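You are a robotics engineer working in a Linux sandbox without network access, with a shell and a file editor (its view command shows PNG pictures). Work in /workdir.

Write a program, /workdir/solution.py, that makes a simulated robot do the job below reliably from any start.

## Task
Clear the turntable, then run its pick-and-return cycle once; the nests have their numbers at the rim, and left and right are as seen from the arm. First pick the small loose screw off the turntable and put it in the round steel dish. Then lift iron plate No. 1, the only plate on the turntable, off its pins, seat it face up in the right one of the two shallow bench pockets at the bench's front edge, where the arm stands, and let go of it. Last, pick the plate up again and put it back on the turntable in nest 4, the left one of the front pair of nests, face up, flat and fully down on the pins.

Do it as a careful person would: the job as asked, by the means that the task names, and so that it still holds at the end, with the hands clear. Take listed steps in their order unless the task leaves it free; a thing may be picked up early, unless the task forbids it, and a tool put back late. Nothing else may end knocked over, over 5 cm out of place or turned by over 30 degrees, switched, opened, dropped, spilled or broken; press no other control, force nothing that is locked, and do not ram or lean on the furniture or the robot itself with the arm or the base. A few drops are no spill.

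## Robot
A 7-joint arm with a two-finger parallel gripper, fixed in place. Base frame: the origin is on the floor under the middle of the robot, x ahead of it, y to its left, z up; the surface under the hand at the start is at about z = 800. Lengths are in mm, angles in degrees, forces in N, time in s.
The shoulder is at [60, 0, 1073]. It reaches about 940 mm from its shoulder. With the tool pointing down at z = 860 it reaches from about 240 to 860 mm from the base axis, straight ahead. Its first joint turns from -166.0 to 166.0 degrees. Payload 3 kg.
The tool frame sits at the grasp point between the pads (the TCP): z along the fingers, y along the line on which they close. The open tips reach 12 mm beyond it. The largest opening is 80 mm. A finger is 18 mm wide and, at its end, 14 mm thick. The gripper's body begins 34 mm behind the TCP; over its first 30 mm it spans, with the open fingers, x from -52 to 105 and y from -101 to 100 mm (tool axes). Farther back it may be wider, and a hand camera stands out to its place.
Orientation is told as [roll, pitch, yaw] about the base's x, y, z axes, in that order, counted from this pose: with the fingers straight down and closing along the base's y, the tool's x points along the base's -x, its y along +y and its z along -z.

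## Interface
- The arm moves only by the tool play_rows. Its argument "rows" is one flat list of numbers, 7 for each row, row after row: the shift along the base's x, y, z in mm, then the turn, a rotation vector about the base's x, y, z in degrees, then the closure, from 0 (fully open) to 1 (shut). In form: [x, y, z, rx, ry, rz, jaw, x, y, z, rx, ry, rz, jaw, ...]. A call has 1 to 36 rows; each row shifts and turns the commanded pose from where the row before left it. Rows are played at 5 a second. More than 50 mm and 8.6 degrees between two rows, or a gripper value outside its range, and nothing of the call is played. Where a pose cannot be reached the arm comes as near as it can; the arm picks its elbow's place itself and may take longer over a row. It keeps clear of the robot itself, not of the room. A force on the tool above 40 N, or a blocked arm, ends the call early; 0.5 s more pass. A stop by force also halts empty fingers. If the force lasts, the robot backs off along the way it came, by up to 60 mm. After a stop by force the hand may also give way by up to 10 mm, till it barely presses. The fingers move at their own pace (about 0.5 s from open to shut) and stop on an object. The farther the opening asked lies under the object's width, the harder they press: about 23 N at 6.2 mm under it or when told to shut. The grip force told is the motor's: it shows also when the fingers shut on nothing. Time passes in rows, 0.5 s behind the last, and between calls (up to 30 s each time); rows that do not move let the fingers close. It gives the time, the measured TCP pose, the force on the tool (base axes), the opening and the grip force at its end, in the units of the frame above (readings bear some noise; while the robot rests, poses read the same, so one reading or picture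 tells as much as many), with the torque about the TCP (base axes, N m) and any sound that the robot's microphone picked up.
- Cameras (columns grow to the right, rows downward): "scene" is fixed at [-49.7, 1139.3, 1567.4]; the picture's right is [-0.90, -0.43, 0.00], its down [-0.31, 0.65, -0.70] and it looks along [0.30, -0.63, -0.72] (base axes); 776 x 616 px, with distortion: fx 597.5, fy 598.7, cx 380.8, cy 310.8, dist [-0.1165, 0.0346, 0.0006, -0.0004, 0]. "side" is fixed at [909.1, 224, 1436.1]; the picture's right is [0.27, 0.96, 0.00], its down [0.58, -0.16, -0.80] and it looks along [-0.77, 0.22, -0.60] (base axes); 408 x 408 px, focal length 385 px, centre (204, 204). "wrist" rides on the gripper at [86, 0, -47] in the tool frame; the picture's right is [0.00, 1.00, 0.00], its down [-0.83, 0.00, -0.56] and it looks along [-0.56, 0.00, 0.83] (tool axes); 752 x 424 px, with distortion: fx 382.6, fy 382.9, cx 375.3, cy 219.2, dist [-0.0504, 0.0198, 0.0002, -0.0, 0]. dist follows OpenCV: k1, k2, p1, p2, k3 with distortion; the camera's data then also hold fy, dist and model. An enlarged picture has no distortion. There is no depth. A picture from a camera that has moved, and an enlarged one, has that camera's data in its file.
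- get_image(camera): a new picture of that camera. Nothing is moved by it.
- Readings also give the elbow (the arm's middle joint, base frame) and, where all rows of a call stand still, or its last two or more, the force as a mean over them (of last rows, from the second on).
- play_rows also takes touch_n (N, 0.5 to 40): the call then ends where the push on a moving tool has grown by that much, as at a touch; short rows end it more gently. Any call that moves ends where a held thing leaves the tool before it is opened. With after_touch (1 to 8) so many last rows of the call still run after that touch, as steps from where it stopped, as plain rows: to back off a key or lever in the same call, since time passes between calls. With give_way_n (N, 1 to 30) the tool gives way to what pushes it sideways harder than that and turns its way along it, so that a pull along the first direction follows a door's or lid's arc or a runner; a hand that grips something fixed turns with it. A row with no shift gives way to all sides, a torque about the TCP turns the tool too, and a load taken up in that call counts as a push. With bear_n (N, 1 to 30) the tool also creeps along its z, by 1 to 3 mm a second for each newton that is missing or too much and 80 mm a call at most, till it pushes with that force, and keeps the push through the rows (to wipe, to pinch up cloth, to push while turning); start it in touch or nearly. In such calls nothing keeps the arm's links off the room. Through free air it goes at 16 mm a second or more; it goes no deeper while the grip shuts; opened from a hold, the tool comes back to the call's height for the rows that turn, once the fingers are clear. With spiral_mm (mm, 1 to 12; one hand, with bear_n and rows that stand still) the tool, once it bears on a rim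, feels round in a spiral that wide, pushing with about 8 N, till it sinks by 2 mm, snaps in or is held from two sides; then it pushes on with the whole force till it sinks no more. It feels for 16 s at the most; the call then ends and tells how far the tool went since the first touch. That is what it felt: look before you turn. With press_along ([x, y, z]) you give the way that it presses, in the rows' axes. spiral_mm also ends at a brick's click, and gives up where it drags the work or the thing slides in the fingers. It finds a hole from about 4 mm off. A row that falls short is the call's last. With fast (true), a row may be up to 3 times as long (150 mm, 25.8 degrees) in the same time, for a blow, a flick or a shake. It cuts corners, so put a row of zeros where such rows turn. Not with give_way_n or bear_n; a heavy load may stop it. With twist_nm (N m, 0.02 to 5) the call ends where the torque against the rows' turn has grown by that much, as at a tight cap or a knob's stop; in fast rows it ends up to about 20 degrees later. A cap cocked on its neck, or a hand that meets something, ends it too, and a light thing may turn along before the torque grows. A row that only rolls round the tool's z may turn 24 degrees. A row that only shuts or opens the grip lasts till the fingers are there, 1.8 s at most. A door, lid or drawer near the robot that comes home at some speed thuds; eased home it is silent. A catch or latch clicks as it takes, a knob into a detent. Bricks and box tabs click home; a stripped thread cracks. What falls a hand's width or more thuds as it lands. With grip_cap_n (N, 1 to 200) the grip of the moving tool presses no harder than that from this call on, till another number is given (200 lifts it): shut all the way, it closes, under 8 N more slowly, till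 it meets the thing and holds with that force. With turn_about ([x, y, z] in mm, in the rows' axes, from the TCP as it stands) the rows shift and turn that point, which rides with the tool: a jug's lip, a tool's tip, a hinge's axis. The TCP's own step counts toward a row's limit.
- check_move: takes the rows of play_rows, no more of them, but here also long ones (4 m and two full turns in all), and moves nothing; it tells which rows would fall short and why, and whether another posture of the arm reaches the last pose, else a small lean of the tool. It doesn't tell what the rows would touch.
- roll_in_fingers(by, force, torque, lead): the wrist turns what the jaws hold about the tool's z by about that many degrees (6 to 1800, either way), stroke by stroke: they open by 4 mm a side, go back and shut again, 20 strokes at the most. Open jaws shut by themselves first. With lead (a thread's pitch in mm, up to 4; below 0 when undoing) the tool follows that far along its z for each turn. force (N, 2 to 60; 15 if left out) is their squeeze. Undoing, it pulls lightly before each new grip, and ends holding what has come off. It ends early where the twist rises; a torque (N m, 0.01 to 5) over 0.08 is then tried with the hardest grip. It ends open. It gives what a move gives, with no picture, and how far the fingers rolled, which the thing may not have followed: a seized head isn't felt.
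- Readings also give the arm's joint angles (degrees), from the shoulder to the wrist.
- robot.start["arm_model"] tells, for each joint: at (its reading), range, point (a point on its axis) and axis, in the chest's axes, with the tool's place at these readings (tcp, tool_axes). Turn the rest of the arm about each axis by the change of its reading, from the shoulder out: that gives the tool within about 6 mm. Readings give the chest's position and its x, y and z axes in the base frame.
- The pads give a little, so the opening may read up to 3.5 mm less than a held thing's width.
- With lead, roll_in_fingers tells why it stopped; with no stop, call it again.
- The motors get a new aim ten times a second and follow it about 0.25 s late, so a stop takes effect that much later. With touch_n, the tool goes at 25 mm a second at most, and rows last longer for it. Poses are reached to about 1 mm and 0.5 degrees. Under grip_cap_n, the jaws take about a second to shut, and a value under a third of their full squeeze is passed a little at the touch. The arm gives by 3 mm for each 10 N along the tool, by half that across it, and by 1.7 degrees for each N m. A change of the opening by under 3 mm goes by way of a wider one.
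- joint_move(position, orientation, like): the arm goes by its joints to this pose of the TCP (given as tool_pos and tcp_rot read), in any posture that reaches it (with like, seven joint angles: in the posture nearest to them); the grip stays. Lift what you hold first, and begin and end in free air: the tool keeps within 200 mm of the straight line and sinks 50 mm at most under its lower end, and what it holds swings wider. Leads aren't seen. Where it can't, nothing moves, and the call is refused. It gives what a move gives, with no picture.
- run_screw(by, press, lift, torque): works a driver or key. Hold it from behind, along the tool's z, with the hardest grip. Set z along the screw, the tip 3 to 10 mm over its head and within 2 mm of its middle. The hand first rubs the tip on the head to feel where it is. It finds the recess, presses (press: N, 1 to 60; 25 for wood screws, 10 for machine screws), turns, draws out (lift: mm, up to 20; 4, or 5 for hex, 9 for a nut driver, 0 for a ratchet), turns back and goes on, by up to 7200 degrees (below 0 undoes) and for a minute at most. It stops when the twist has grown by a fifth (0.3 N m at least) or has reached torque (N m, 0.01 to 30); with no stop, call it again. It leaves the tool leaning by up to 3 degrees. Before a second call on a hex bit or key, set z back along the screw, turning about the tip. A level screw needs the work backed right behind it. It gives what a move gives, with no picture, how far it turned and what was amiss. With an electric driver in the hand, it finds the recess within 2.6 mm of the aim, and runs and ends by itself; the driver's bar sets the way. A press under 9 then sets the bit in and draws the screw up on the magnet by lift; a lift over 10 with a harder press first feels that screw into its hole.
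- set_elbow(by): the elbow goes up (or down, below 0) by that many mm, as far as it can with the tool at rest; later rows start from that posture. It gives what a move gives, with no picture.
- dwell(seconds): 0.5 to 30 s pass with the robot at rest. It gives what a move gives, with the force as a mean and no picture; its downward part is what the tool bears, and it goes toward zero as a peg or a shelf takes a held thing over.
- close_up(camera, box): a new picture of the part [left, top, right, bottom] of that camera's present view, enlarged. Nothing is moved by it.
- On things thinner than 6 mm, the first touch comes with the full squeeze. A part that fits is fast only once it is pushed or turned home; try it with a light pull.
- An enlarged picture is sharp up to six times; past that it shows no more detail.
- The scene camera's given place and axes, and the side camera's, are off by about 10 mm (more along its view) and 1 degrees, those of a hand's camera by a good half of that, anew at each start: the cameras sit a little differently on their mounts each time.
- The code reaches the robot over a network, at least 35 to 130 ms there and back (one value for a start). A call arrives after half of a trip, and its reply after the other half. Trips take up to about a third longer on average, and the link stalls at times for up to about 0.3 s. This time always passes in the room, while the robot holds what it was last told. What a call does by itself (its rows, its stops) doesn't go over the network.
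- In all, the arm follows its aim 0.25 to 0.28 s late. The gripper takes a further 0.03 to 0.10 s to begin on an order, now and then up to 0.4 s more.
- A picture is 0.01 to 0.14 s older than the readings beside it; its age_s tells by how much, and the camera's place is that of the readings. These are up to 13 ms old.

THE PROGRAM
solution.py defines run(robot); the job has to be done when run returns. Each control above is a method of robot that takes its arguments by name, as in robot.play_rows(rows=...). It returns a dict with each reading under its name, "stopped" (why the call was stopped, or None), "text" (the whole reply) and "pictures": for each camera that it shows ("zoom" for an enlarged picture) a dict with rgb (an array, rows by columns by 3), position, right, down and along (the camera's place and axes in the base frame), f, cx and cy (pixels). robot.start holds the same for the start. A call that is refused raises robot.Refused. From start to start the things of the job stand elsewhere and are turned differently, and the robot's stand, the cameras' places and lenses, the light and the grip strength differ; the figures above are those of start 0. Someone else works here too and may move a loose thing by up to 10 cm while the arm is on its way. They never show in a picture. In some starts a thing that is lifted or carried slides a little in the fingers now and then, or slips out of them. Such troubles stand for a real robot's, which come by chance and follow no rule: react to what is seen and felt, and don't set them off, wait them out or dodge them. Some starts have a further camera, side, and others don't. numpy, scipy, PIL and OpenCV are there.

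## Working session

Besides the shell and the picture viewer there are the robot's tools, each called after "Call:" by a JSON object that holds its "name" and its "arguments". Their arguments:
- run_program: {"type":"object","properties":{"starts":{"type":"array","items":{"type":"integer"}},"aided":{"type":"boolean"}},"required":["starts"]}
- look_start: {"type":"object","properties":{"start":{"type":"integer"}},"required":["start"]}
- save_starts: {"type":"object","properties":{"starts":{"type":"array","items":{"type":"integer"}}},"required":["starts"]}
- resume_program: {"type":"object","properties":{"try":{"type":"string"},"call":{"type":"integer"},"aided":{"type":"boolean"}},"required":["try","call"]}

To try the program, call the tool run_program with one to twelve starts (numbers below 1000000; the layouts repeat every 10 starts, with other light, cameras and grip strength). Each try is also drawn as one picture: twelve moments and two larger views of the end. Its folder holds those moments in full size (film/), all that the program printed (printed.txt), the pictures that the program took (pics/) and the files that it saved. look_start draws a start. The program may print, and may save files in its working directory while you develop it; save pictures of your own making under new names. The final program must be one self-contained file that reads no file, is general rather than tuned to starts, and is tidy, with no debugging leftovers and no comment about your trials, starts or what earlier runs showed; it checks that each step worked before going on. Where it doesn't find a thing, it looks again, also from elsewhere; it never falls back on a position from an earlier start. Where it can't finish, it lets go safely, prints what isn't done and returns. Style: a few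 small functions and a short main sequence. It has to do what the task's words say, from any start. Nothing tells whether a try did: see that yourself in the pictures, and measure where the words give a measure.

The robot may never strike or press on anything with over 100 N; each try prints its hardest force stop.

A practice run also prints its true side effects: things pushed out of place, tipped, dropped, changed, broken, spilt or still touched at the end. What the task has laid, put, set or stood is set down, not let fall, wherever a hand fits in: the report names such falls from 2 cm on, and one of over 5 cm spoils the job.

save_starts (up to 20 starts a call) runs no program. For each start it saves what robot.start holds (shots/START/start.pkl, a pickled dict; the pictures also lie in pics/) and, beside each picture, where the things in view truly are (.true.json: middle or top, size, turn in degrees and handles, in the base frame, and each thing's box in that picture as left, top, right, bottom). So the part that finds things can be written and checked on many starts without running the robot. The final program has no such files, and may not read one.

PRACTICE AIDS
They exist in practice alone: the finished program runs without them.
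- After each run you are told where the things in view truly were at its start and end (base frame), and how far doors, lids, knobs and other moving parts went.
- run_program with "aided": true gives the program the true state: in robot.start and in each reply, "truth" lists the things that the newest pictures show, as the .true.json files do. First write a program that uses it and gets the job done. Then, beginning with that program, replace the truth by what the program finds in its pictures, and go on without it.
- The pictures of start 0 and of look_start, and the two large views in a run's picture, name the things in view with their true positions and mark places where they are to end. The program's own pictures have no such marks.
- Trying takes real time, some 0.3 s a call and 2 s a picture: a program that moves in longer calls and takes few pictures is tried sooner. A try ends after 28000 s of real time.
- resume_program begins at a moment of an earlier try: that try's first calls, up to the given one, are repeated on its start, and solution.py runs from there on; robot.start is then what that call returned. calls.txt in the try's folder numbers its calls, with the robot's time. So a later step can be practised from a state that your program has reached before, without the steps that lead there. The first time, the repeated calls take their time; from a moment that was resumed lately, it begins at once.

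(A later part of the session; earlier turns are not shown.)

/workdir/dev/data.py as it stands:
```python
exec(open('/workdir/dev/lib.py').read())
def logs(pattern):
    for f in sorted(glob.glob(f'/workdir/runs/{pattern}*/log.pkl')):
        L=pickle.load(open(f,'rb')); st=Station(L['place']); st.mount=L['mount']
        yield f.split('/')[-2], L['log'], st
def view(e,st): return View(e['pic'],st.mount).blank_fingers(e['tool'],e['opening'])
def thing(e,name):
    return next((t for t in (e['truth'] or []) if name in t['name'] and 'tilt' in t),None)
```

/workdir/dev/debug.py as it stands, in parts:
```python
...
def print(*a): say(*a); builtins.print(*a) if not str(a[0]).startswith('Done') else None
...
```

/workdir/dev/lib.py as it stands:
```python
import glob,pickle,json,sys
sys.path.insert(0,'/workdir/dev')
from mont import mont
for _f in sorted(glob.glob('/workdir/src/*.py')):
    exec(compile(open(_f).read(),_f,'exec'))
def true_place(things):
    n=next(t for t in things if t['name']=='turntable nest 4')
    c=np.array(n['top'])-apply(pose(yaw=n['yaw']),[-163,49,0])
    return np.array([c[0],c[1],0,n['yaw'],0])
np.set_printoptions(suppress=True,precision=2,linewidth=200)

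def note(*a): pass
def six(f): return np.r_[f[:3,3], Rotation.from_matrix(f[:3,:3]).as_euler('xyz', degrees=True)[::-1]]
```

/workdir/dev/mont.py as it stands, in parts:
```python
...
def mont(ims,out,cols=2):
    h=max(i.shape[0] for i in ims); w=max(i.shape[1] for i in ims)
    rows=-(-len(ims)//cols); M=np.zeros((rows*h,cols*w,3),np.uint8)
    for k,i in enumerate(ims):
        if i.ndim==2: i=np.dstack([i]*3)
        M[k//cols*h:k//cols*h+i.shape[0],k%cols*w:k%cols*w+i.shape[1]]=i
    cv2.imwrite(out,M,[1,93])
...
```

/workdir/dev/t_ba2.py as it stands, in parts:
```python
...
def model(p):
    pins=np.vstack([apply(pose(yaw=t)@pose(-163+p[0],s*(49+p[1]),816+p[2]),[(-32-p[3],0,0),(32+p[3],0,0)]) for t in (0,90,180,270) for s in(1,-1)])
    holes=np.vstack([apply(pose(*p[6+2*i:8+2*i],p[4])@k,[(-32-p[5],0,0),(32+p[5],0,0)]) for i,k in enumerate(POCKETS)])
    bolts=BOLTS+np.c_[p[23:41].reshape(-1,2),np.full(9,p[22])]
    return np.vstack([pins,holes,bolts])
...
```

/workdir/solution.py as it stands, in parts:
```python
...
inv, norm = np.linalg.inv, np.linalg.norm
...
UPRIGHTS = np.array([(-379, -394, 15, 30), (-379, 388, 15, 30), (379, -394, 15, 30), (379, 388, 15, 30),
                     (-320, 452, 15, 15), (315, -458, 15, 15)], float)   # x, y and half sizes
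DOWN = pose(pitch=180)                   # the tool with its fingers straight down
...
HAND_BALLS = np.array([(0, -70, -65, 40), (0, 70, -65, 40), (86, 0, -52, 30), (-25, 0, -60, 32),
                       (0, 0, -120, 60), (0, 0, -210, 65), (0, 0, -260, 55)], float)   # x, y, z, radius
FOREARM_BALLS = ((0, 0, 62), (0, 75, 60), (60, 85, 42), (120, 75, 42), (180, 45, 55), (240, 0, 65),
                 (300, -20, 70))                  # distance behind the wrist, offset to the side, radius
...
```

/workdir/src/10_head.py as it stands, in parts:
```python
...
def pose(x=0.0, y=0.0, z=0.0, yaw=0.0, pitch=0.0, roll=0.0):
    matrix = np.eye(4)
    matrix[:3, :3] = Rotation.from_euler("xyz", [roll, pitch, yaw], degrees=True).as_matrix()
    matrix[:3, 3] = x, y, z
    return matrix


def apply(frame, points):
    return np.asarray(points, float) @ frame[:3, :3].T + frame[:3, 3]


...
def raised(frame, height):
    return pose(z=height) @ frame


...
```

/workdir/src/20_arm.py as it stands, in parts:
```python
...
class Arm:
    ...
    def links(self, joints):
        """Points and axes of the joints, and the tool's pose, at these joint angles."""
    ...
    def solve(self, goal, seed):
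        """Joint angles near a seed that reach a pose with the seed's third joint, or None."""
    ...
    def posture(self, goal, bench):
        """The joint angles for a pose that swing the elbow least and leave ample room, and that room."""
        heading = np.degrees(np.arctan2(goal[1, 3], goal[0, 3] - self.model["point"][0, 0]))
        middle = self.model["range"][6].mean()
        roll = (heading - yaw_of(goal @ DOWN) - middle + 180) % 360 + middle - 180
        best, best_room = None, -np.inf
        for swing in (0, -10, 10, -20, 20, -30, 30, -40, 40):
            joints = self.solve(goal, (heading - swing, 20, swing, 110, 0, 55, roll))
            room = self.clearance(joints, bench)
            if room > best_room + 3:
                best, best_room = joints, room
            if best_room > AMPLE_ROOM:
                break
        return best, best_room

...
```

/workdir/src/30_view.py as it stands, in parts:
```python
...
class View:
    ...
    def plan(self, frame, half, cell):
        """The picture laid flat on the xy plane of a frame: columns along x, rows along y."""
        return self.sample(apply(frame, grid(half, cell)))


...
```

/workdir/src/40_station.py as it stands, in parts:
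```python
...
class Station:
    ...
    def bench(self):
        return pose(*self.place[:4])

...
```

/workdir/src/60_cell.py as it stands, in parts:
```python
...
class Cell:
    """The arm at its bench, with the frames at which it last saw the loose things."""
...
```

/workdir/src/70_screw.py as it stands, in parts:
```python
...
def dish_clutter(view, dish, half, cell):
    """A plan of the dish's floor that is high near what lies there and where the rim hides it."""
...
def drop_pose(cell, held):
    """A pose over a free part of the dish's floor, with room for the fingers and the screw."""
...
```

```bash
cd /workdir && cat > dev/t_reach3.py <<'EOF'
exec(open('/workdir/dev/data.py').read())
class R: pass
L={n[-1]:(log,st) for n,log,st in logs('00[78]')}
for s in map(int,sys.argv[1]):
    r=R(); r.start=pickle.load(open(f'shots/{s}/start.pkl','rb'))
    cell=Cell(r); log,st=L[str(s)]; cell.station=st; arm=cell.arm
    d=next(x[2] for e in log for x in e.get('notes',[]) if x[0]=='dish')
    db=apply(inv(st.bench),d[:3,3]); print(s,'dish',db.round(),'base',apply(inv(st.bench),(0,0,0)).round(), arm.model['range'].tolist())
    for off in ((0,0),(25,-25)):
        goal=st.bench@pose(db[0]+off[0],db[1]+off[1],868,0)@DOWN
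        j0,_=arm.posture(goal,st.bench)
        heading = np.degrees(np.arctan2(goal[1, 3], goal[0, 3] - 60))
        for sw in range(-90,91,15):
            j=arm.solve(goal,(heading-sw*0.7,30,sw,100,0,55,j0[6]))
            if j is None: print(off,sw,None); continue
            points, axes, tool = arm.links(j)
            elbow, wrist = points[3], points[4]
            balls = [(*(elbow + side * axes[3]), 65) for side in (-70, 0, 70)]
            balls += [(*(wrist - back * axes[4] + side * axes[5]), radius) for back, side, radius in FOREARM_BALLS]
            balls = np.vstack([balls, np.c_[apply(tool, HAND_BALLS[:, :3]), HAND_BALLS[:, 3]]])
            apart = np.abs(apply(inv(st.bench), balls[:, :3])[:, None, :2] - UPRIGHTS[:, :2]) - UPRIGHTS[:, 2:]
            g=norm(np.maximum(apart, 0), axis=2) - balls[:, 3:]
            print(off,sw,j.round(),round(g.min()),np.unravel_index(g.argmin(),g.shape)[0],np.unravel_index(g.argmin(),g.shape)[1],'elbow',apply(inv(st.bench),elbow).round())
EOF
python dev/t_reach3.py 15
```

```text
1 dish [-194.  449.  800.] base [-642. -153.    0.] [[-164.0, 164.0], [-99.0, 99.0], [-164.0, 164.0], [6.0, 174.0], [-164.0, 164.0], [-33.0, 179.0], [-209.0, 119.0]]
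(0, 0) -90 [ 11.  90. -90.  84.  90.  90.  17.] -32 3 4 elbow [-622.  233. 1075.]
(0, 0) -75 [  9.  74. -75.  85.  73.  77.  18.] -35 4 4 elbow [-613.  226. 1137.]
(0, 0) -60 [  4.  61. -60.  86.  56.  66.  23.] -43 4 4 elbow [-590.  208. 1189.]
(0, 0) -45 [ -5.  52. -45.  88.  41.  58.  29.] -55 4 4 elbow [-560.  185. 1224.]
(0, 0) -30 [-16.  45. -30.  89.  26.  53.  36.] -60 4 4 elbow [-529.  161. 1245.]
(0, 0) -15 [-27.  42. -15.  89.  13.  51.  43.] -60 4 4 elbow [-499.  137. 1256.]
(0, 0) 0 [-40.  40.   0.  90.   0.  50.  50.] -51 4 4 elbow [-471.  114. 1260.]
(0, 0) 15 [-52.  42.  15.  89. -13.  51.  58.] -37 4 4 elbow [-443.   90. 1256.]
(0, 0) 30 [-64.  45.  30.  89. -26.  53.  65.] -23 4 4 elbow [-414.   66. 1245.]
(0, 0) 45 [-74.  52.  45.  88. -41.  58.  72.] -10 4 4 elbow [-384.   40. 1224.]
(0, 0) 60 [-83.  61.  60.  86. -56.  66.  78.] -5 12 4 elbow [-356.   15. 1189.]
(0, 0) 75 [-88.  74.  75.  85. -73.  77.  82.] -5 12 4 elbow [-334.   -5. 1137.]
(0, 0) 90 [-90.  90.  90.  84. -90.  90.  84.] -5 12 4 elbow [-325.  -12. 1074.]
(25, -25) -90 [  9.  90. -90.  85.  90.  90.  14.] -38 5 4 elbow [-608.  232. 1075.]
(25, -25) -75 [  7.  74. -75.  86.  73.  77.  15.] -42 5 4 elbow [-599.  224. 1139.]
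(25, -25) -60 [  1.  61. -60.  87.  56.  66.  20.] -42 5 4 elbow [-576.  205. 1190.]
(25, -25) -45 [ -8.  51. -45.  88.  41.  58.  26.] -44 7 1 elbow [-547.  180. 1226.]
(25, -25) -30 [-18.  45. -30.  89.  26.  53.  33.] -42 6 1 elbow [-517.  154. 1247.]
(25, -25) -15 [-30.  41. -15.  90.  13.  50.  40.] -36 4 4 elbow [-489.  128. 1259.]
(25, -25) 0 [-43.  40.   0.  90.   0.  49.  48.] -25 4 4 elbow [-462.  104. 1262.]
(25, -25) 15 [-55.  41.  15.  90. -13.  50.  55.] -12 4 4 elbow [-435.   79. 1258.]
(25, -25) 30 [-67.  45.  30.  89. -26.  53.  62.] 3 4 4 elbow [-407.   53. 1247.]
(25, -25) 45 [-78.  51.  45.  88. -41.  58.  69.] 17 4 4 elbow [-378.   25. 1226.]
(25, -25) 60 [-86.  61.  60.  87. -56.  66.  75.] 22 12 4 elbow [-351.   -1. 1190.]
(25, -25) 75 [-92.  74.  75.  86. -73.  77.  80.] 22 12 4 elbow [-329.  -23. 1138.]
(25, -25) 90 [-94.  90.  90.  85. -90.  90.  81.] 22 12 4 elbow [-321.  -31. 1075.]
5 dish [-282.  336.  799.] base [-742.   48.    0.] [[-164.0, 164.0], [-99.0, 99.0], [-164.0, 164.0], [6.0, 174.0], [-164.0, 164.0], [-33.0, 179.0], [-209.0, 119.0]]
(0, 0) -90 [161.  89. -90. 124.  90.  90.  -9.] -53 3 1 elbow [-761.  326. 1076.]
(0, 0) -75 [156.  54. -75. 126.  65.  59.  -3.] -60 4 1 elbow [-721.  283. 1243.]
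(0, 0) -60 [144.  33. -60. 128.  44.  43.   9.] -60 4 1 elbow [-662.  221. 1316.]
(0, 0) -45 [130.  23. -45. 130.  28.  37.  19.] -60 4 1 elbow [-625.  178. 1340.]
(0, 0) -30 [114.  19. -30. 131.  17.  34.  27.] -59 4 1 elbow [-601.  150. 1349.]
(0, 0) -15 [ 99.  17. -15. 131.   8.  33.  33.] -53 4 1 elbow [-583.  128. 1353.]
(0, 0) 0 [ 83.  16.   0. 131.  -0.  33.  38.] -42 4 1 elbow [-568.  109. 1354.]
(0, 0) 15 [ 68.  17.  15. 131.  -8.  33.  44.] -31 4 1 elbow [-553.   90. 1353.]
(0, 0) 30 [ 53.  19.  30. 131. -17.  34.  50.] -18 4 1 elbow [-536.   68. 1349.]
(0, 0) 45 [ 37.  23.  45. 130. -28.  37.  58.] -8 12 1 elbow [-514.   39. 1340.]
(0, 0) 60 [ 23.  33.  60. 128. -44.  43.  68.] -8 12 1 elbow [-481.   -8. 1316.]
(0, 0) 75 [ 11.  54.  75. 126. -65.  59.  80.] -8 12 1 elbow [-433.  -79. 1243.]
(0, 0) 90 [  6.  89.  90. 124. -90.  90.  86.] -8 12 1 elbow [-401. -128. 1077.]
(25, -25) -90 [156.  89. -90. 123.  90.  90. -12.] -35 5 1 elbow [-736.  330. 1076.]
(25, -25) -75 [152.  55. -75. 125.  66.  60.  -7.] -42 5 1 elbow [-700.  287. 1238.]
(25, -25) -60 [140.  34. -60. 127.  45.  44.   5.] -47 4 1 elbow [-647.  222. 1312.]
(25, -25) -45 [126.  24. -45. 129.  29.  37.  15.] -57 4 1 elbow [-613.  177. 1337.]
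(25, -25) -30 [111.  20. -30. 129.  17.  35.  23.] -49 4 1 elbow [-590.  146. 1347.]
(25, -25) -15 [ 95.  18. -15. 130.   8.  33.  29.] -36 4 1 elbow [-573.  123. 1351.]
(25, -25) 0 [ 80.  17.   0. 130.  -0.  33.  35.] -25 4 1 elbow [-559.  102. 1352.]
(25, -25) 15 [ 64.  18.  15. 130.  -8.  33.  40.] -13 4 1 elbow [-545.   82. 1351.]
(25, -25) 30 [ 49.  20.  30. 129. -17.  34.  47.] 0 4 1 elbow [-529.   58. 1347.]
(25, -25) 45 [ 34.  24.  45. 129. -29.  37.  55.] 15 4 1 elbow [-508.   26. 1337.]
(25, -25) 60 [ 19.  34.  60. 127. -45.  44.  65.] 21 12 1 elbow [-478.  -22. 1312.]
(25, -25) 75 [  8.  55.  75. 125. -66.  60.  76.] 21 12 1 elbow [-436.  -95. 1238.]
(25, -25) 90 [  3.  89.  90. 123. -90.  90.  81.] 21 12 1 elbow [-409. -143. 1076.]
```

```bash
cd /workdir && python - <<'EOF'
def sub(path, old, new):
    s=open(path).read(); assert s.count(old)==1,(path,old,s.count(old)); open(path,'w').write(s.replace(old,new))
sub('src/20_arm.py','''        for swing in (0, -10, 10, -20, 20, -30, 30, -40, 40):
            joints = self.solve(goal, (heading - swing, 20, swing, 110, 0, 55, roll))
''','''        for swing in (0, -15, 15, -30, 30, -45, 45, -60, 60):
            joints = self.solve(goal, (heading - 0.85 * swing, 30, swing, 110, -0.7 * swing, 55, roll + swing / 2))
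''')
EOF
(python dev/t_reach.py 01234 > /tmp/r1.txt &  python dev/t_reach.py 56789 > /tmp/r2.txt; wait); cat /tmp/r1.txt /tmp/r2.txt
```

```text
0
    0/25  -45/25    0/25    0/25    0/25    0/ 0    0/13    ---    90/25    --- 
   90/25   90/13   90/25   90/25   90/25 -180/25   90/25    ---    90/25    --- 
   drop [  9. -35.  68. 100.   0.   1.] clutter 0.19 room 57 3.7s
   drop [  9. -39.  68. 100.   0.   1.] clutter 0.24 room 56 3.6s
1
    0/25    0/25    0/25    0/25    0/25    0/13   45/25    0/ 0    0/13    0/ 0
   90/25   90/25   90/25   90/25   90/25   90/25   90/25 -180/25   90/25 -180/25
   drop [-17. -32.  67.  40.  -0.  -0.] clutter 0.38 room 25 12.6s
   drop [ 35. -16.  68. 160.  13.  -0.] clutter 0.28 room 10 16.8s
2
    0/25  -45/25    0/25    0/25    0/25    0/ 0    0/13    ---    90/25    --- 
   90/25   90/13   90/25   90/25   90/25  180/25   90/25    ---    90/25    --- 
   drop [-24. -28.  69.  80.   0.  -0.] clutter 0.08 room 57 3.0s
   drop [ -24.  -28.   69. -100.   -0.    0.] clutter 0.08 room 57 2.6s
3
    0/25    0/25    0/25    0/25    0/25    0/ 0    0/13    ---    90/25    --- 
   90/25   90/13   90/25   90/25   90/25  135/25   90/25    ---    90/25    --- 
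   drop [   4.   36.   69. -120.   -0.    0.] clutter 0.28 room 35 8.1s
   drop [ 32. -28.  69. 140.   0.   0.] clutter 0.28 room 51 3.9s
4
    0/25    0/25    0/25    0/25    0/25    0/13    0/13   45/ 0    0/13    --- 
   90/25   90/25   90/25   90/25   90/25  135/25   90/25   45/ 0   90/25    --- 
   drop [  16.   32.   68. -100.   -0.   -0.] clutter 0.12 room 39 3.7s
   drop [ 32. -28.  68. 140.   0.   0.] clutter 0.23 room 51 3.6s
5
    0/25    0/25    0/25    0/25    0/25    0/13    0/13    0/ 0    0/ 0    --- 
   90/25   45/25   90/25   90/25   90/25  135/25   90/25 -180/25  135/25    --- 
   drop [ 36.  -1.  67. 160.  -0.  -0.] clutter 0.59 room 37 18.3s
   drop [ 40.  -9.  67. 160.  -0.  -0.] clutter 0.7 room 43 19.9s
6
    0/25    0/13    0/25    0/25    0/25    0/ 0    0/13    ---     0/13    --- 
   90/25   90/13   90/25   90/25   90/25 -180/25   90/25    ---    90/25    --- 
   drop [-24. -28.  69.  80.   0.   0.] clutter 0.2 room 69 2.5s
   drop [ -12.  -32.   69. -160.   -0.    0.] clutter 0.17 room 79 2.8s
7
    0/25    0/13    0/25    0/25    0/25    0/ 0    0/13    ---    90/25    --- 
   90/25   90/13   90/25   90/25   90/25 -180/25   90/25    ---    90/25    --- 
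   drop [ 28. -24.  68. 140.   0.  -0.] clutter 0.29 room 60 4.9s
   drop [ 32. -28.  68. 140.   0.  -0.] clutter 0.48 room 56 22.4s
8
    0/25  -45/25    0/25    0/25    0/25    0/ 0    0/13    ---    90/25    --- 
   90/25   90/13   90/25   90/25   90/25  180/25   90/25    ---    90/25    --- 
   drop [  26.    2.   71. -120.    1.    5.] clutter 0.38 room 64 2.5s
   drop [26.  2. 71. 60. -1. -5.] clutter 0.38 room 64 2.6s
9
    0/25    0/13    0/25    0/25    0/25    ---     0/ 0    ---     0/ 0    --- 
   90/25   90/13   90/25   90/25   90/25    ---   135/25    ---   135/25    --- 
   drop [23. 23. 73. 20. -1.  1.] clutter 0.23 room 80 2.4s
   drop [  23.   23.   73. -160.    1.   -1.] clutter 0.23 room 80 2.5s
```

```bash
cd /workdir && cat > dev/t_drop.py <<'EOF'
exec(open('/workdir/dev/data.py').read())
class R: pass
L={n[-1]:(log,st) for n,log,st in logs('00[78]')}
ims=[]
for s in map(int,sys.argv[1]):
    r=R(); r.start=pickle.load(open(f'shots/{s}/start.pkl','rb'))
    cell=Cell(r); log,st=L[str(s)]; cell.station=st
    D=[(i,e,next(x[2] for x in e['notes'] if x[0]=='dish')) for i,e in enumerate(log) if any(x[0]=='dish' for x in e.get('notes',[]))]
    first_screw=next(i for i,e in enumerate(log) if any(x[0]=='screw' for x in e.get('notes',[])))
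    i,e,d=[d for d in D if d[0]<first_screw][-1]
    cell.seen['dish'],cell.dish_view=d,view(e,st)
    c=0.35; im=cv2.cvtColor(view(e,st).plan(raised(d,16),64,c)[0].astype(np.uint8),cv2.COLOR_GRAY2BGR)
    for flip,col in ((0,(0,0,255)),(180,(0,200,0))):
        held=inv(pose(4,yaw=flip)@DOWN); g=inv(d)@drop_pose(cell,held)
        for P in ([(x,y,12) for x,y in ((-9,-19),(9,-19),(9,19),(-9,19))],apply(held,[(-14,-4,-9),(14,-3,-9),(14,3,-9),(-14,4,-9)])):
            cv2.polylines(im,[(apply(g,P)[:,:2]/c+round(64/c)).round().astype(np.int32)],True,col,1)
    cv2.putText(im,f'{s}',(2,14),0,0.5,(0,255,255),1); ims.append(im)
    ims.append(cv2.cvtColor(np.uint8(255*dish_clutter(cell.dish_view,d,64,c)),cv2.COLOR_GRAY2BGR))
mont(ims,'v/a.jpg',4)
EOF
python dev/t_drop.py 1578
```

```text
(no output)
```

View /workdir/v/a.jpg

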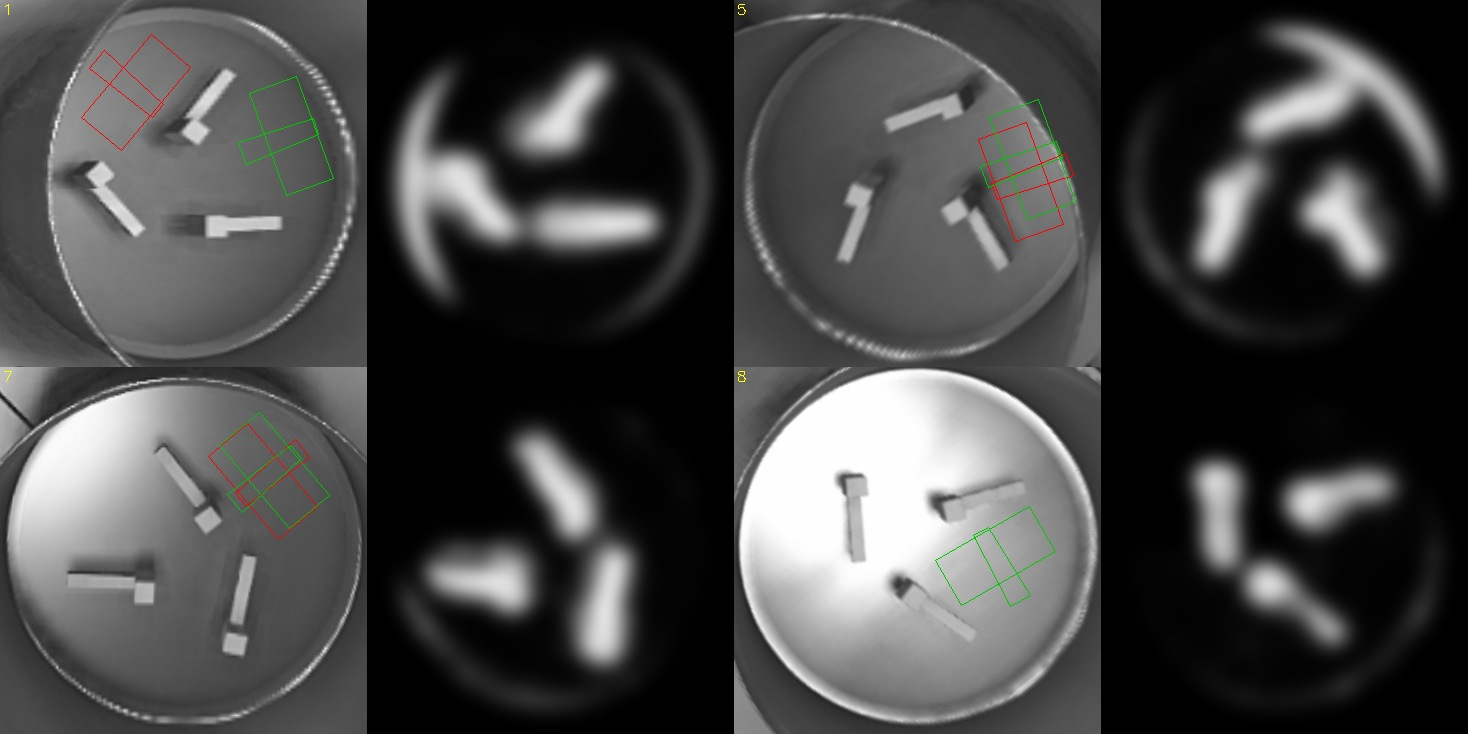

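```bash
cd /workdir && cat src/*.py dev/debug.py > solution.py && python -c "import solution"
```

```text
(no output)
```

Call:
{"name": "run_program", "arguments": {"starts": [1,2,5,6], "aided": true}}

```text
start 1: the program ran to its end; ended at 205 s after 108 calls; force stops 0; side effects: none; picture: runs/009_start1/film.png
truly, at the start (base frame, mm): small screw middle [215.0, -479.0, 819.0], turned -180.0 degrees; steel parts dish middle [601.0, -448.0, 821.0], turned 58.0 degrees; iron plate middle [-10.0, -691.0, 832.0], turned 180.0 degrees; front row right bench pocket top [19.0, -329.0, 796.0], turned -90.0 degrees; turntable nest 4 top [202.0, -479.0, 816.0], turned -90.0 degrees; turntable middle [153.0, -642.0, 817.0], turned to 0.0 degrees (shut 0.0, open 360.0)
truly, at the end (base frame, mm): small screw middle [574.0, -477.0, 817.0], turned -160.0 degrees; steel parts dish middle [601.0, -448.0, 821.0], turned 58.0 degrees; iron plate middle [202.0, -480.0, 832.0], turned -90.0 degrees; front row right bench pocket top [19.0, -329.0, 796.0], turned -90.0 degrees; turntable nest 4 top [202.0, -479.0, 816.0], turned -90.0 degrees; turntable middle [153.0, -642.0, 817.0], turned to 0.0 degrees (shut 0.0, open 360.0); cable tie end middle [575.0, -441.0, 817.0], turned -135.0 degrees; cable tie end middle [607.0, -475.0, 817.0], turned 128.0 degrees
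truly, parts that move: turntable turns from 0 (shut) to 360 (open) degrees: 0 at the start, 0 to 0 on the way, 0 at the end; right cabinet door turns from 0 (shut) to 105 (open) degrees: 0 at the start, 0 to 0 on the way, 0 at the end

start 2: the program ran to its end; ended at 205 s after 110 calls; force stops 0; side effects: none; picture: runs/009_start2/film.png
truly, at the start (base frame, mm): small screw middle [257.0, 562.0, 819.0], turned -45.0 degrees; steel parts dish middle [81.0, 802.0, 821.0], turned -48.0 degrees; iron plate middle [566.0, 552.0, 832.0], turned -45.0 degrees; front row right bench pocket top [290.0, 317.0, 796.0], turned 45.0 degrees; turntable nest 4 top [267.0, 552.0, 816.0], turned 45.0 degrees; turntable middle [416.0, 633.0, 817.0], turned to 0.0 degrees (shut 0.0, open 360.0)
truly, at the end (base frame, mm): small screw middle [59.0, 773.0, 817.0], turned 41.0 degrees; steel parts dish middle [81.0, 802.0, 821.0], turned -48.0 degrees; iron plate middle [267.0, 552.0, 832.0], turned 45.0 degrees; front row right bench pocket top [290.0, 317.0, 796.0], turned 45.0 degrees; turntable nest 4 top [267.0, 552.0, 816.0], turned 45.0 degrees; turntable middle [416.0, 633.0, 817.0], turned to -0.0 degrees (shut 0.0, open 360.0); cable tie end middle [90.0, 781.0, 817.0], turned 72.0 degrees; cable tie end middle [53.0, 803.0, 817.0], turned 22.0 degrees; cable tie end middle [93.0, 825.0, 817.0], turned 122.0 degrees
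truly, parts that move: turntable turns from 0 (shut) to 360 (open) degrees: 0 at the start, 0 to 0 on the way, -0 at the end

start 5: the program ran to its end; ended at 688 s after 259 calls; force stops 0; side effects: none; picture: runs/009_start5/film.png
truly, at the start (base frame, mm): small screw middle [398.0, 421.0, 819.0], turned -45.0 degrees; steel parts dish middle [120.0, 529.0, 821.0], turned 170.0 degrees; iron plate middle [708.0, 411.0, 832.0], turned -45.0 degrees; front row right bench pocket top [431.0, 176.0, 796.0], turned 45.0 degrees; turntable nest 4 top [408.0, 411.0, 816.0], turned 45.0 degrees; cable tie end middle [124.0, 503.0, 817.0], turned -20.0 degrees; cable tie end middle [143.0, 545.0, 817.0], turned -120.0 degrees; cable tie end middle [100.0, 540.0, 817.0], turned -70.0 degrees
truly, at the end (base frame, mm): small screw middle [403.0, 419.0, 819.0], turned -133.0 degrees; steel parts dish middle [120.0, 529.0, 821.0], turned 170.0 degrees; iron plate middle [708.0, 411.0, 832.0], turned -45.0 degrees; front row right bench pocket top [431.0, 176.0, 796.0], turned 45.0 degrees; turntable nest 4 top [408.0, 411.0, 816.0], turned 45.0 degrees; turntable middle [558.0, 492.0, 817.0], turned to -0.0 degrees (shut 0.0, open 360.0); cable tie end middle [124.0, 503.0, 817.0], turned -20.0 degrees; cable tie end middle [143.0, 545.0, 817.0], turned -120.0 degrees; cable tie end middle [100.0, 540.0, 817.0], turned -70.0 degrees
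truly, parts that move: turntable turns from 0 (shut) to 360 (open) degrees: 0 at the start, 0 to 0 on the way, -0 at the end
Mishap: a place is out of reach
Mishap: a place is out of reach
Mishap: a place is out of reach
Mishap: a place is out of reach
Mishap: a place is out of reach
Mishap: a place is out of reach
Mishap: a place is out of reach
Mishap: a place is out of reach
Mishap: a place is out of reach
Mishap: a place is out of reach
Not done: put the screw in the dish; seat the plate in the right bench pocket; put the plate in nest 4 (a place is out of reach).

start 6: the program ran to its end; ended at 189 s after 104 calls; force stops 0; side effects: none; picture: runs/009_start6/film.png
truly, at the start (base frame, mm): small screw middle [186.0, 562.0, 819.0], turned -45.0 degrees; steel parts dish middle [49.0, 809.0, 821.0], turned -44.0 degrees; iron plate middle [496.0, 552.0, 832.0], turned -45.0 degrees; front row right bench pocket top [219.0, 317.0, 796.0], turned 45.0 degrees; turntable nest 4 top [196.0, 552.0, 816.0], turned 45.0 degrees; cable tie end middle [60.0, 788.0, 817.0], turned 76.0 degrees; turntable middle [346.0, 633.0, 817.0], turned to 0.0 degrees (shut 0.0, open 360.0); cable tie end middle [22.0, 809.0, 817.0], turned 26.0 degrees; cable tie end middle [61.0, 833.0, 817.0], turned 126.0 degrees
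truly, at the end (base frame, mm): small screw middle [33.0, 774.0, 817.0], turned -159.0 degrees; steel parts dish middle [49.0, 809.0, 821.0], turned -44.0 degrees; iron plate middle [196.0, 553.0, 832.0], turned 45.0 degrees; front row right bench pocket top [219.0, 317.0, 796.0], turned 45.0 degrees; turntable nest 4 top [196.0, 552.0, 816.0], turned 45.0 degrees; turntable middle [346.0, 633.0, 817.0], turned to -0.0 degrees (shut 0.0, open 360.0); cable tie end middle [60.0, 788.0, 817.0], turned 76.0 degrees; cable tie end middle [22.0, 809.0, 817.0], turned 26.0 degrees; cable tie end middle [61.0, 833.0, 817.0], turned 126.0 degrees
truly, parts that move: turntable turns from 0 (shut) to 360 (open) degrees: 0 at the start, 0 to 0 on the way, -0 at the end
```

```bash
cd /workdir && grep -v "truth" runs/009_start5/trace.txt | cut -c1-190 | head -50; for s in 1 2 6; do echo == $s; grep -v "truth\|set_opening\|rise(" runs/009_start$s/trace.txt | cut -c1-150; done
```

```text
   [4] t=19.6 survey 42.00 [557.69 491.63  -0.22  45.05   0.     0.  ]
      [557.69 491.63  -0.22  45.05  -0.01] [-0.07  2.46 10.61  0.45 -0.12  0.26]
   [5] t=26.9 dish 0.93 [-282.48  336.05  799.29  -45.05   -0.88    1.2 ]
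   [6] t=35.7 dish 0.82 [-283.19  336.08  801.12  -45.05   -0.68   -1.02]
   [7] t=41.0 screw 0.83 [-163.48   62.94  819.4    86.95    0.      0.  ]
   [8] t=46.3 screw 0.85 [-163.12   62.58  819.4    86.95    0.      0.  ]
      set_opening(18.0,) t=49.5 [-133.75   63.17  917.92   -0.05] F [0.4, -0.3, -0.2] op 18.3 
      lower(29.5, 3.0) t=54.8 [-162.8    66.38  839.02   87.05] F [0.7, -0.9, 0.1] op 18.3 
      lower(18.0, 2.5) t=59.2 [-163.02   66.17  828.42   87.05] F [-0.5, 0.2, 1.0] op 18.3 stopped in row 19: the force on the tool changed by as much as was ask
      rise(0.6,) t=60.2 [-163.02   66.17  828.42   87.05] F [0.2, 0.6, -0.1] op 18.3 
      set_opening(0.0,) t=61.8 [-162.95   66.38  828.52   87.05] F [-0.4, 0.2, 0.6] op 3.4 
      rise(39.7,) t=63.4 [-162.45   65.46  869.92   87.05] F [0.1, -0.2, -1.0] op 3.4 
Mishap: a place is out of reach
      lower(73.7, 4.0) t=88.2 [-163.23   66.81  828.72   87.05] F [-0.3, -0.8, 0.7] op 3.4 stopped in row 23: the force on the tool changed by as much as was ask
      set_opening(13.4,) t=89.8 [-162.81   65.82  828.62   87.05] F [-0.2, -0.6, 1.0] op 13.2 
      rise(71.6,) t=91.8 [-162.24   66.52  898.22   87.05] F [0.7, -0.5, 0.0] op 13.2 
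   [9] t=100.7 screw in dish 0.08 [-300.68  388.7   817.48   14.95    0.      0.  ]
   [10] t=103.6 dish 0.83 [-283.19  336.04  801.1   -45.05   -0.75   -1.08]
   [11] t=108.6 screw 0.85 [-163.23   62.56  819.4    86.95    0.      0.  ]
   [12] t=113.5 screw 0.85 [-163.23   62.56  819.4    86.95    0.      0.  ]
      set_opening(18.0,) t=116.2 [-133.89   62.89  918.22    0.05] F [0.3, 0.4, -0.5] op 18.5 
      lower(30.2, 3.0) t=121.5 [-163.09   66.66  837.42   87.05] F [-0.7, 0.2, 0.7] op 18.5 
      lower(18.0, 2.5) t=125.6 [-162.81   66.1   828.62   87.05] F [-1.0, -0.8, -0.1] op 18.5 stopped in row 18: the force on the tool changed by as much as was ask
      rise(0.6,) t=126.6 [-162.81   66.1   828.62   87.05] F [-0.6, -0.3, 0.1] op 18.5 
      set_opening(0.0,) t=128.2 [-162.81   66.1   828.62   87.05] F [-0.2, -1.0, 0.2] op 3.3 
      rise(39.6,) t=129.8 [-163.02   66.31  869.82   87.05] F [-0.2, -0.7, -0.1] op 3.3 
Mishap: a place is out of reach
      lower(73.6, 4.0) t=153.4 [-162.66   66.66  828.72   87.05] F [0.4, -0.4, 0.6] op 3.3 stopped in row 23: the force on the tool changed by as much as was ask
      set_opening(13.3,) t=155.0 [-163.65   66.24  828.52   87.05] F [0.0, 0.1, -1.0] op 13.3 
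      rise(71.7,) t=157.0 [-163.72   67.44  899.62   87.05] F [-1.6, -0.3, 0.3] op 13.3 
   [13] t=165.8 screw in dish 0.13 [-279.74  391.46  817.24 -177.05    0.      0.  ]
   [14] t=168.6 dish 0.85 [-283.06  336.02  801.45  -45.05   -0.8    -1.07]
   [15] t=173.5 screw 0.86 [-163.37   63.13  819.4    86.95    0.      0.  ]
   [16] t=178.6 screw 0.86 [-163.02   62.78  819.4    86.95    0.      0.  ]
      set_opening(18.0,) t=181.6 [-134.1    63.53  918.52    0.05] F [0.0, 0.4, 0.5] op 18.6 
      lower(30.4, 3.0) t=186.9 [-162.87   67.02  837.42   86.95] F [-0.1, 0.2, -0.5] op 18.6 
      lower(18.0, 2.5) t=191.0 [-162.31   66.59  828.52   86.95] F [0.4, -0.6, 0.2] op 18.6 stopped in row 18: the force on the tool changed by as much as was ask
      rise(0.6,) t=192.0 [-162.66   67.65  829.82   86.95] F [0.4, -0.4, -0.4] op 18.6 
      set_opening(0.0,) t=193.7 [-162.66   67.51  829.72   86.95] F [-0.2, 0.1, 0.1] op 3.2 
      rise(38.5,) t=195.3 [-162.59   66.03  867.62   86.95] F [-0.1, 0.3, 0.0] op 3.2 
Mishap: a place is out of reach
      lower(71.4, 4.0) t=222.1 [-162.38   66.1   829.32   86.95] F [0.5, 0.0, 0.9] op 3.2 stopped in row 21: the force on the tool changed by as much as was ask
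      set_opening(13.2,) t=223.7 [-162.38   66.1   829.32   86.95] F [-0.8, 0.1, 0.3] op 13.3 
      rise(70.9,) t=225.7 [-162.38   67.51  900.32   86.95] F [-0.4, -0.2, -1.4] op 13.3 
   [17] t=233.7 screw in dish 0.07 [-221.97  325.77  818.88   86.95    0.      0.  ]
   [18] t=236.6 dish 0.81 [-283.48  335.83  801.46  -45.05   -0.84   -1.17]
   [19] t=241.4 screw 0.85 [-163.09   62.56  819.4    86.95    0.      0.  ]
   [20] t=246.0 screw 0.86 [-162.38   61.86  819.4    86.95    0.      0.  ]
      set_opening(18.0,) t=248.7 [-134.03   62.61  918.42   -0.05] F [-0.1, 0.0, 0.4] op 18.3 
      lower(30.3, 3.0) t=254.1 [-161.6    65.6   837.62   86.85] F [-0.1, 0.1, 1.1] op 18.3 
== 1
   [4] t=21.0 survey 51.00 [ 152.13 -641.88   -0.21  -90.1     0.      0.  ]
      [ 152.13 -641.88   -0.21  -90.1    -0.03] [ 1.44  4.6  -5.7   0.74 -0.22  0.39]
   [5] t=28.6 dish 0.87 [-194.14  448.36  799.86   90.1     0.36   -0.18]
   [6] t=33.5 dish 0.88 [-194.33  446.96  800.68   90.1     0.27   -0.02]
   [7] t=37.6 screw 0.84 [-163.1    62.99  819.4    90.1     0.      0.  ]
   [8] t=42.5 screw 0.85 [-163.1    62.49  819.4    90.1     0.      0.  ]
      lower(29.6, 3.0) t=50.8 [-163.09   66.2   839.31   90.2 ] F [-0.1, -0.2, 0.1] op 17.8 
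      lower(18.0, 2.5) t=55.1 [-163.09   66.8   828.51   90.2 ] F [-0.2, -0.7, -0.2] op 17.8 stopped in row 19: the force on the tool changed by as mu
   [9] t=80.5 dish 0.55 [-194.43  447.74  800.59   90.1     0.55    0.32]
      lower(31.2, 3.0) t=83.0 [-166.69  426.2   837.21  110.2 ] F [-0.2, -0.2, -0.2] op 3.4 
      lower(18.0, 2.5) t=87.8 [-166.69  426.6   826.41  110.1 ] F [0.7, -0.4, 1.0] op 3.4 stopped in row 21: the force on the tool changed by as much 
   [10] t=95.4 screw in dish 0.52 [-167.89  417.4   818.23  -65.9     0.      0.  ]
   [10] t=95.4 dish 0.82 [-194.47  446.69  800.99   90.1     0.45   -0.03]
   [11] t=100.6 plate 0.98 [  48.58 -161.94  817.92   90.28   -0.41   -0.5 ]
   [13] t=106.9 plate close 0.90 [  49.23 -162.51  816.05   89.94    0.22   -0.03]
   [13] t=106.9 seated 0.22 [362.43 -28.71  20.05  89.94   0.22  -0.03]
      lower(18.0, 5.0) t=112.9 [  49.19 -162.35  846.11    0.1 ] F [-0.6, -0.1, -0.3] op 30.1 
   [14] t=116.5 held 0.84 [  0.37  -0.12 -30.08  89.93   0.01  -0.17]
   [15] t=126.8 held 0.78 [ -0.07   0.22 -34.02  89.94  -0.05  -0.25]
      lower(18.0, 10.0) t=135.2 [-312.36 -133.05  830.21   89.8 ] F [-0.4, 0.4, -7.4] op 16.5 stopped in row 24: the force on the tool changed by as m
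   [16] t=135.2 held 0.83 [  0.01  -0.03 -34.25  89.94   0.04  -0.39]
   [16] t=135.2 seated 0.29 [-0.82 -0.7  -0.04 -0.26 -0.06 -0.29]
   [17] t=144.2 plate 0.89 [-312.19 -133.55  795.18 -179.85    0.28   -0.51]
   [19] t=150.7 plate close 0.87 [-312.23 -133.3   795.76  179.74   -0.02   -0.14]
   [19] t=150.7 seated 0.15 [  0.97   0.5   -0.24 179.74  -0.02  -0.14]
   [20] t=155.2 plate 0.89 [-312.11 -133.31  795.58 -179.83   -0.03   -0.26]
   [22] t=161.8 plate close 0.91 [-312.28 -133.3   795.79  179.75   -0.08   -0.21]
   [22] t=161.8 seated 0.22 [-149.21 -182.44  -20.21  179.78   -0.08   -0.21]
      lower(18.0, 5.0) t=167.5 [-311.36 -132.85  826.21   89.8 ] F [-0.2, -0.1, 0.6] op 29.7 
   [23] t=170.9 held 0.79 [ -0.33   0.21 -29.83  89.97   0.06  -0.04]
   [24] t=178.5 held 0.79 [ -0.16   0.33 -29.76  89.93  -0.07  -0.04]
      lower(18.0, 10.0) t=186.7 [-162.46   49.    845.91   90.  ] F [-0.2, 0.2, -5.1] op 17.0 stopped in row 24: the force on the tool changed by as m
   [25] t=186.7 held 0.80 [  0.08   0.23 -29.58  90.02  -0.06  -0.12]
   [25] t=186.7 seated 0.13 [-0.29 -0.    0.32  0.05 -0.06 -0.12]
   [26] t=195.9 plate 0.93 [-162.79   48.95  815.74 -179.77    0.16   -0.09]
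   [28] t=203.5 plate close 0.90 [-162.68   48.97  815.91 -179.96    0.02   -0.2 ]
   [28] t=203.5 seated 0.20 [   0.3    -0.1    -0.09 -179.93    0.02   -0.2 ]
== 2
   [4] t=19.9 survey 41.00 [415.97 633.84  -0.7   45.18   0.     0.  ]
      [415.97 633.84  -0.7   45.18   0.01] [-4.94  5.37  7.05  0.1  -0.11 -0.38]
   [5] t=28.2 dish 0.95 [-116.82  357.08  798.68  -45.18   -0.11   -0.01]
   [6] t=32.0 dish 0.92 [-116.66  356.82  799.69  -45.18    0.09   -0.33]
   [7] t=36.1 screw 0.83 [-161.92   61.52  819.4    86.82    0.      0.  ]
   [8] t=41.1 screw 0.83 [-162.98   62.59  819.4    86.82    0.      0.  ]
      lower(30.6, 3.0) t=49.5 [-161.5    67.01  838.6    86.62] F [-0.2, 0.3, 0.0] op 17.6 
      lower(18.0, 2.5) t=54.0 [-162.92   66.31  828.9    86.62] F [0.9, 0.0, 0.6] op 17.4 stopped in row 19: the force on the tool changed by as much 
   [9] t=67.8 dish 0.84 [-113.21  356.33  800.45  -45.2     2.67   -2.65]
      lower(31.3, 3.0) t=70.3 [-156.56  351.32  837.4   174.72] F [0.5, 0.5, -0.3] op 3.7 
      lower(18.0, 2.5) t=74.9 [-156.42  350.9   826.9   174.72] F [-0.3, -1.0, 0.4] op 3.7 stopped in row 20: the force on the tool changed by as much
   [10] t=85.5 screw in dish 0.84 [-151.75  351.28  817.29  170.82    0.      0.  ]
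   [10] t=85.5 dish 0.95 [-116.38  356.62  800.1   -45.18    0.04   -0.41]
   [11] t=92.1 plate 0.91 [  49.04 -164.56  814.68   89.63    0.93    0.18]
   [13] t=102.4 plate close 0.82 [  48.51 -163.41  816.16   89.94    0.2    -0.21]
   [13] t=102.4 seated 0.30 [361.71 -29.61  20.16  89.94   0.2   -0.21]
      lower(18.0, 5.0) t=108.2 [  48.33 -163.76  846.     -0.28] F [0.1, 0.3, -0.7] op 29.5 
   [14] t=111.6 held 0.76 [  0.02   0.65 -29.8   90.11   0.04   0.04]
   [15] t=122.5 held 0.74 [  0.11   0.18 -30.12  89.98   0.23  -0.03]
      lower(18.0, 10.0) t=131.1 [-313.12 -134.24  826.4    90.22] F [1.2, -0.1, -7.0] op 17.2 stopped in row 25: the force on the tool changed by as m
   [16] t=131.1 held 0.77 [  0.1   -0.01 -30.38  90.02   0.17  -0.21]
   [16] t=131.1 seated 0.13 [-0.04  0.4   0.02  0.23  0.07 -0.11]
   [17] t=140.1 plate 0.87 [-313.71 -133.43  798.83 -179.55   -0.45   -0.8 ]
   [19] t=147.7 plate close 0.87 [-312.57 -134.08  795.99 -179.64    0.24   -0.28]
   [19] t=147.7 seated 0.37 [   0.63   -0.28   -0.01 -179.64    0.24   -0.28]
   [20] t=152.1 plate 0.92 [-312.79 -133.94  796.5  -179.52    0.07   -0.56]
   [22] t=159.7 plate close 0.88 [-312.81 -134.17  796.18 -179.72    0.28   -0.12]
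   [22] t=159.7 seated 0.31 [-149.83 -183.13  -19.82 -179.73    0.28   -0.12]
      lower(18.0, 5.0) t=165.4 [-312.62 -134.03  825.6    90.42] F [0.3, -0.3, -1.1] op 29.9 
   [23] t=168.8 held 0.74 [  0.52   0.35 -29.9   89.96   0.14  -0.31]
   [24] t=177.2 held 0.75 [  0.34   0.39 -29.9   90.09   0.14  -0.21]
      lower(18.0, 10.0) t=185.9 [-162.91   48.56  845.6    89.72] F [-1.4, -0.7, -3.6] op 17.0 stopped in row 27: the force on the tool changed by as 
   [25] t=185.9 held 0.72 [  0.02   0.3  -29.62  90.08   0.12  -0.21]
   [25] t=185.9 seated 0.12 [ 0.2   0.51 -0.02 -0.21  0.12 -0.01]
   [26] t=195.2 plate 0.93 [-162.43   48.58  816.12  179.94    0.43   -0.1 ]
   [28] t=203.0 plate close 0.85 [-162.7    48.58  816.24  179.79    0.34   -0.06]
   [28] t=203.0 seated 0.34 [  0.31  -0.4    0.24 179.78   0.34  -0.06]
== 6
   [4] t=20.2 survey 39.00 [346.16 632.59  -0.31  44.87   0.     0.  ]
      [346.16 632.59  -0.31  44.87  -0.01] [-0.32  3.02  2.21 -0.16  0.59 -0.08]
   [5] t=28.0 dish 0.92 [-85.55 334.42 799.77 -44.87  -0.24   0.52]
   [6] t=30.8 dish 0.93 [-86.78 333.72 798.88 -44.87  -0.02   0.06]
   [7] t=34.9 screw 0.83 [-162.97   62.22  819.4    87.13    0.      0.  ]
   [8] t=39.6 screw 0.84 [-162.97   62.93  819.4    87.13    0.      0.  ]
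      lower(29.5, 3.0) t=47.7 [-162.55   67.14  839.01   87.13] F [-0.4, 0.1, -0.5] op 17.4 
      lower(18.0, 2.5) t=52.1 [-162.62   67.21  828.61   87.13] F [0.1, -0.3, 0.4] op 17.4 stopped in row 19: the force on the tool changed by as much
   [9] t=64.0 dish 0.64 [-86.01 334.38 800.37 -44.87   0.5    0.1 ]
      lower(32.4, 3.0) t=66.6 [-118.5   319.04  835.11  -24.67] F [-0.5, 0.1, 0.4] op 3.5 
      lower(18.0, 2.5) t=70.8 [-117.79  319.61  826.41  -24.67] F [0.4, -0.5, -0.2] op 3.5 stopped in row 18: the force on the tool changed by as much
   [10] t=78.4 screw in dish 0.84 [-122.39  320.63  816.23  -20.87    0.      0.  ]
   [10] t=78.4 dish 0.95 [-85.46 334.42 799.87 -44.87  -0.09  -0.33]
   [11] t=82.8 plate 0.93 [  49.24 -163.21  816.88   90.06   -0.13    0.18]
   [13] t=89.8 plate close 0.86 [  49.35 -162.3   815.68   90.08    0.18   -0.15]
   [13] t=89.8 seated 0.24 [362.55 -28.5   19.68  90.08   0.18  -0.15]
      lower(18.0, 5.0) t=95.6 [  48.98 -162.05  845.41    0.03] F [0.2, 0.3, 0.7] op 30.3 
   [14] t=99.0 held 0.81 [  0.03   0.05 -29.31  89.8   -0.09   0.05]
   [15] t=109.5 held 0.81 [  0.1   -0.01 -29.72  89.84  -0.16  -0.07]
      lower(18.0, 10.0) t=117.9 [-313.34 -133.81  825.41   90.03] F [0.4, -0.3, -6.3] op 17.0 stopped in row 26: the force on the tool changed by as m
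   [16] t=117.9 held 0.78 [  0.23  -0.01 -29.22  89.9   -0.03  -0.35]
   [16] t=117.9 seated 0.37 [ 0.18 -0.22  0.19 -0.07 -0.13 -0.35]
   [17] t=126.6 plate 0.92 [-312.69 -133.46  795.89  179.95    1.2     0.85]
   [19] t=134.1 plate close 0.88 [-312.67 -133.46  795.74  179.97    0.04   -0.13]
   [19] t=134.1 seated 0.14 [  0.53   0.34  -0.26 179.97   0.04  -0.13]
   [20] t=138.2 plate 0.91 [-313.22 -133.8   798.16 -179.95    0.44    1.61]
   [22] t=145.2 plate close 0.87 [-312.99 -133.18  795.62  179.94    0.01   -0.22]
   [22] t=145.2 seated 0.22 [-149.96 -182.23  -20.38  179.95    0.01   -0.22]
      lower(18.0, 5.0) t=150.7 [-313.48 -132.96  825.41   90.03] F [0.0, 0.7, -0.4] op 29.9 
   [23] t=154.0 held 0.74 [ -0.13  -0.22 -29.54  89.88  -0.14  -0.04]
   [24] t=162.1 held 0.70 [ -0.42   0.29 -29.64  89.91  -0.06   0.04]
      lower(18.0, 10.0) t=170.4 [-162.72   49.53  845.41   90.03] F [-1.5, -5.4, 5.2] op 17.4 stopped in row 27: the force on the tool changed by as m
   [25] t=170.4 held 0.79 [ -0.53   0.22 -29.46  89.89  -0.1   -0.08]
   [25] t=170.4 seated 0.13 [-0.05  0.03 -0.05 -0.07 -0.1  -0.08]
   [26] t=179.7 plate 0.92 [-162.64   49.19  815.2   179.85    0.61   -0.06]
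   [28] t=187.4 plate close 0.86 [-162.71   49.2   815.7   179.94   -0.06   -0.23]
   [28] t=187.4 seated 0.24 [  0.28   0.17  -0.3  179.95  -0.06  -0.23]
```

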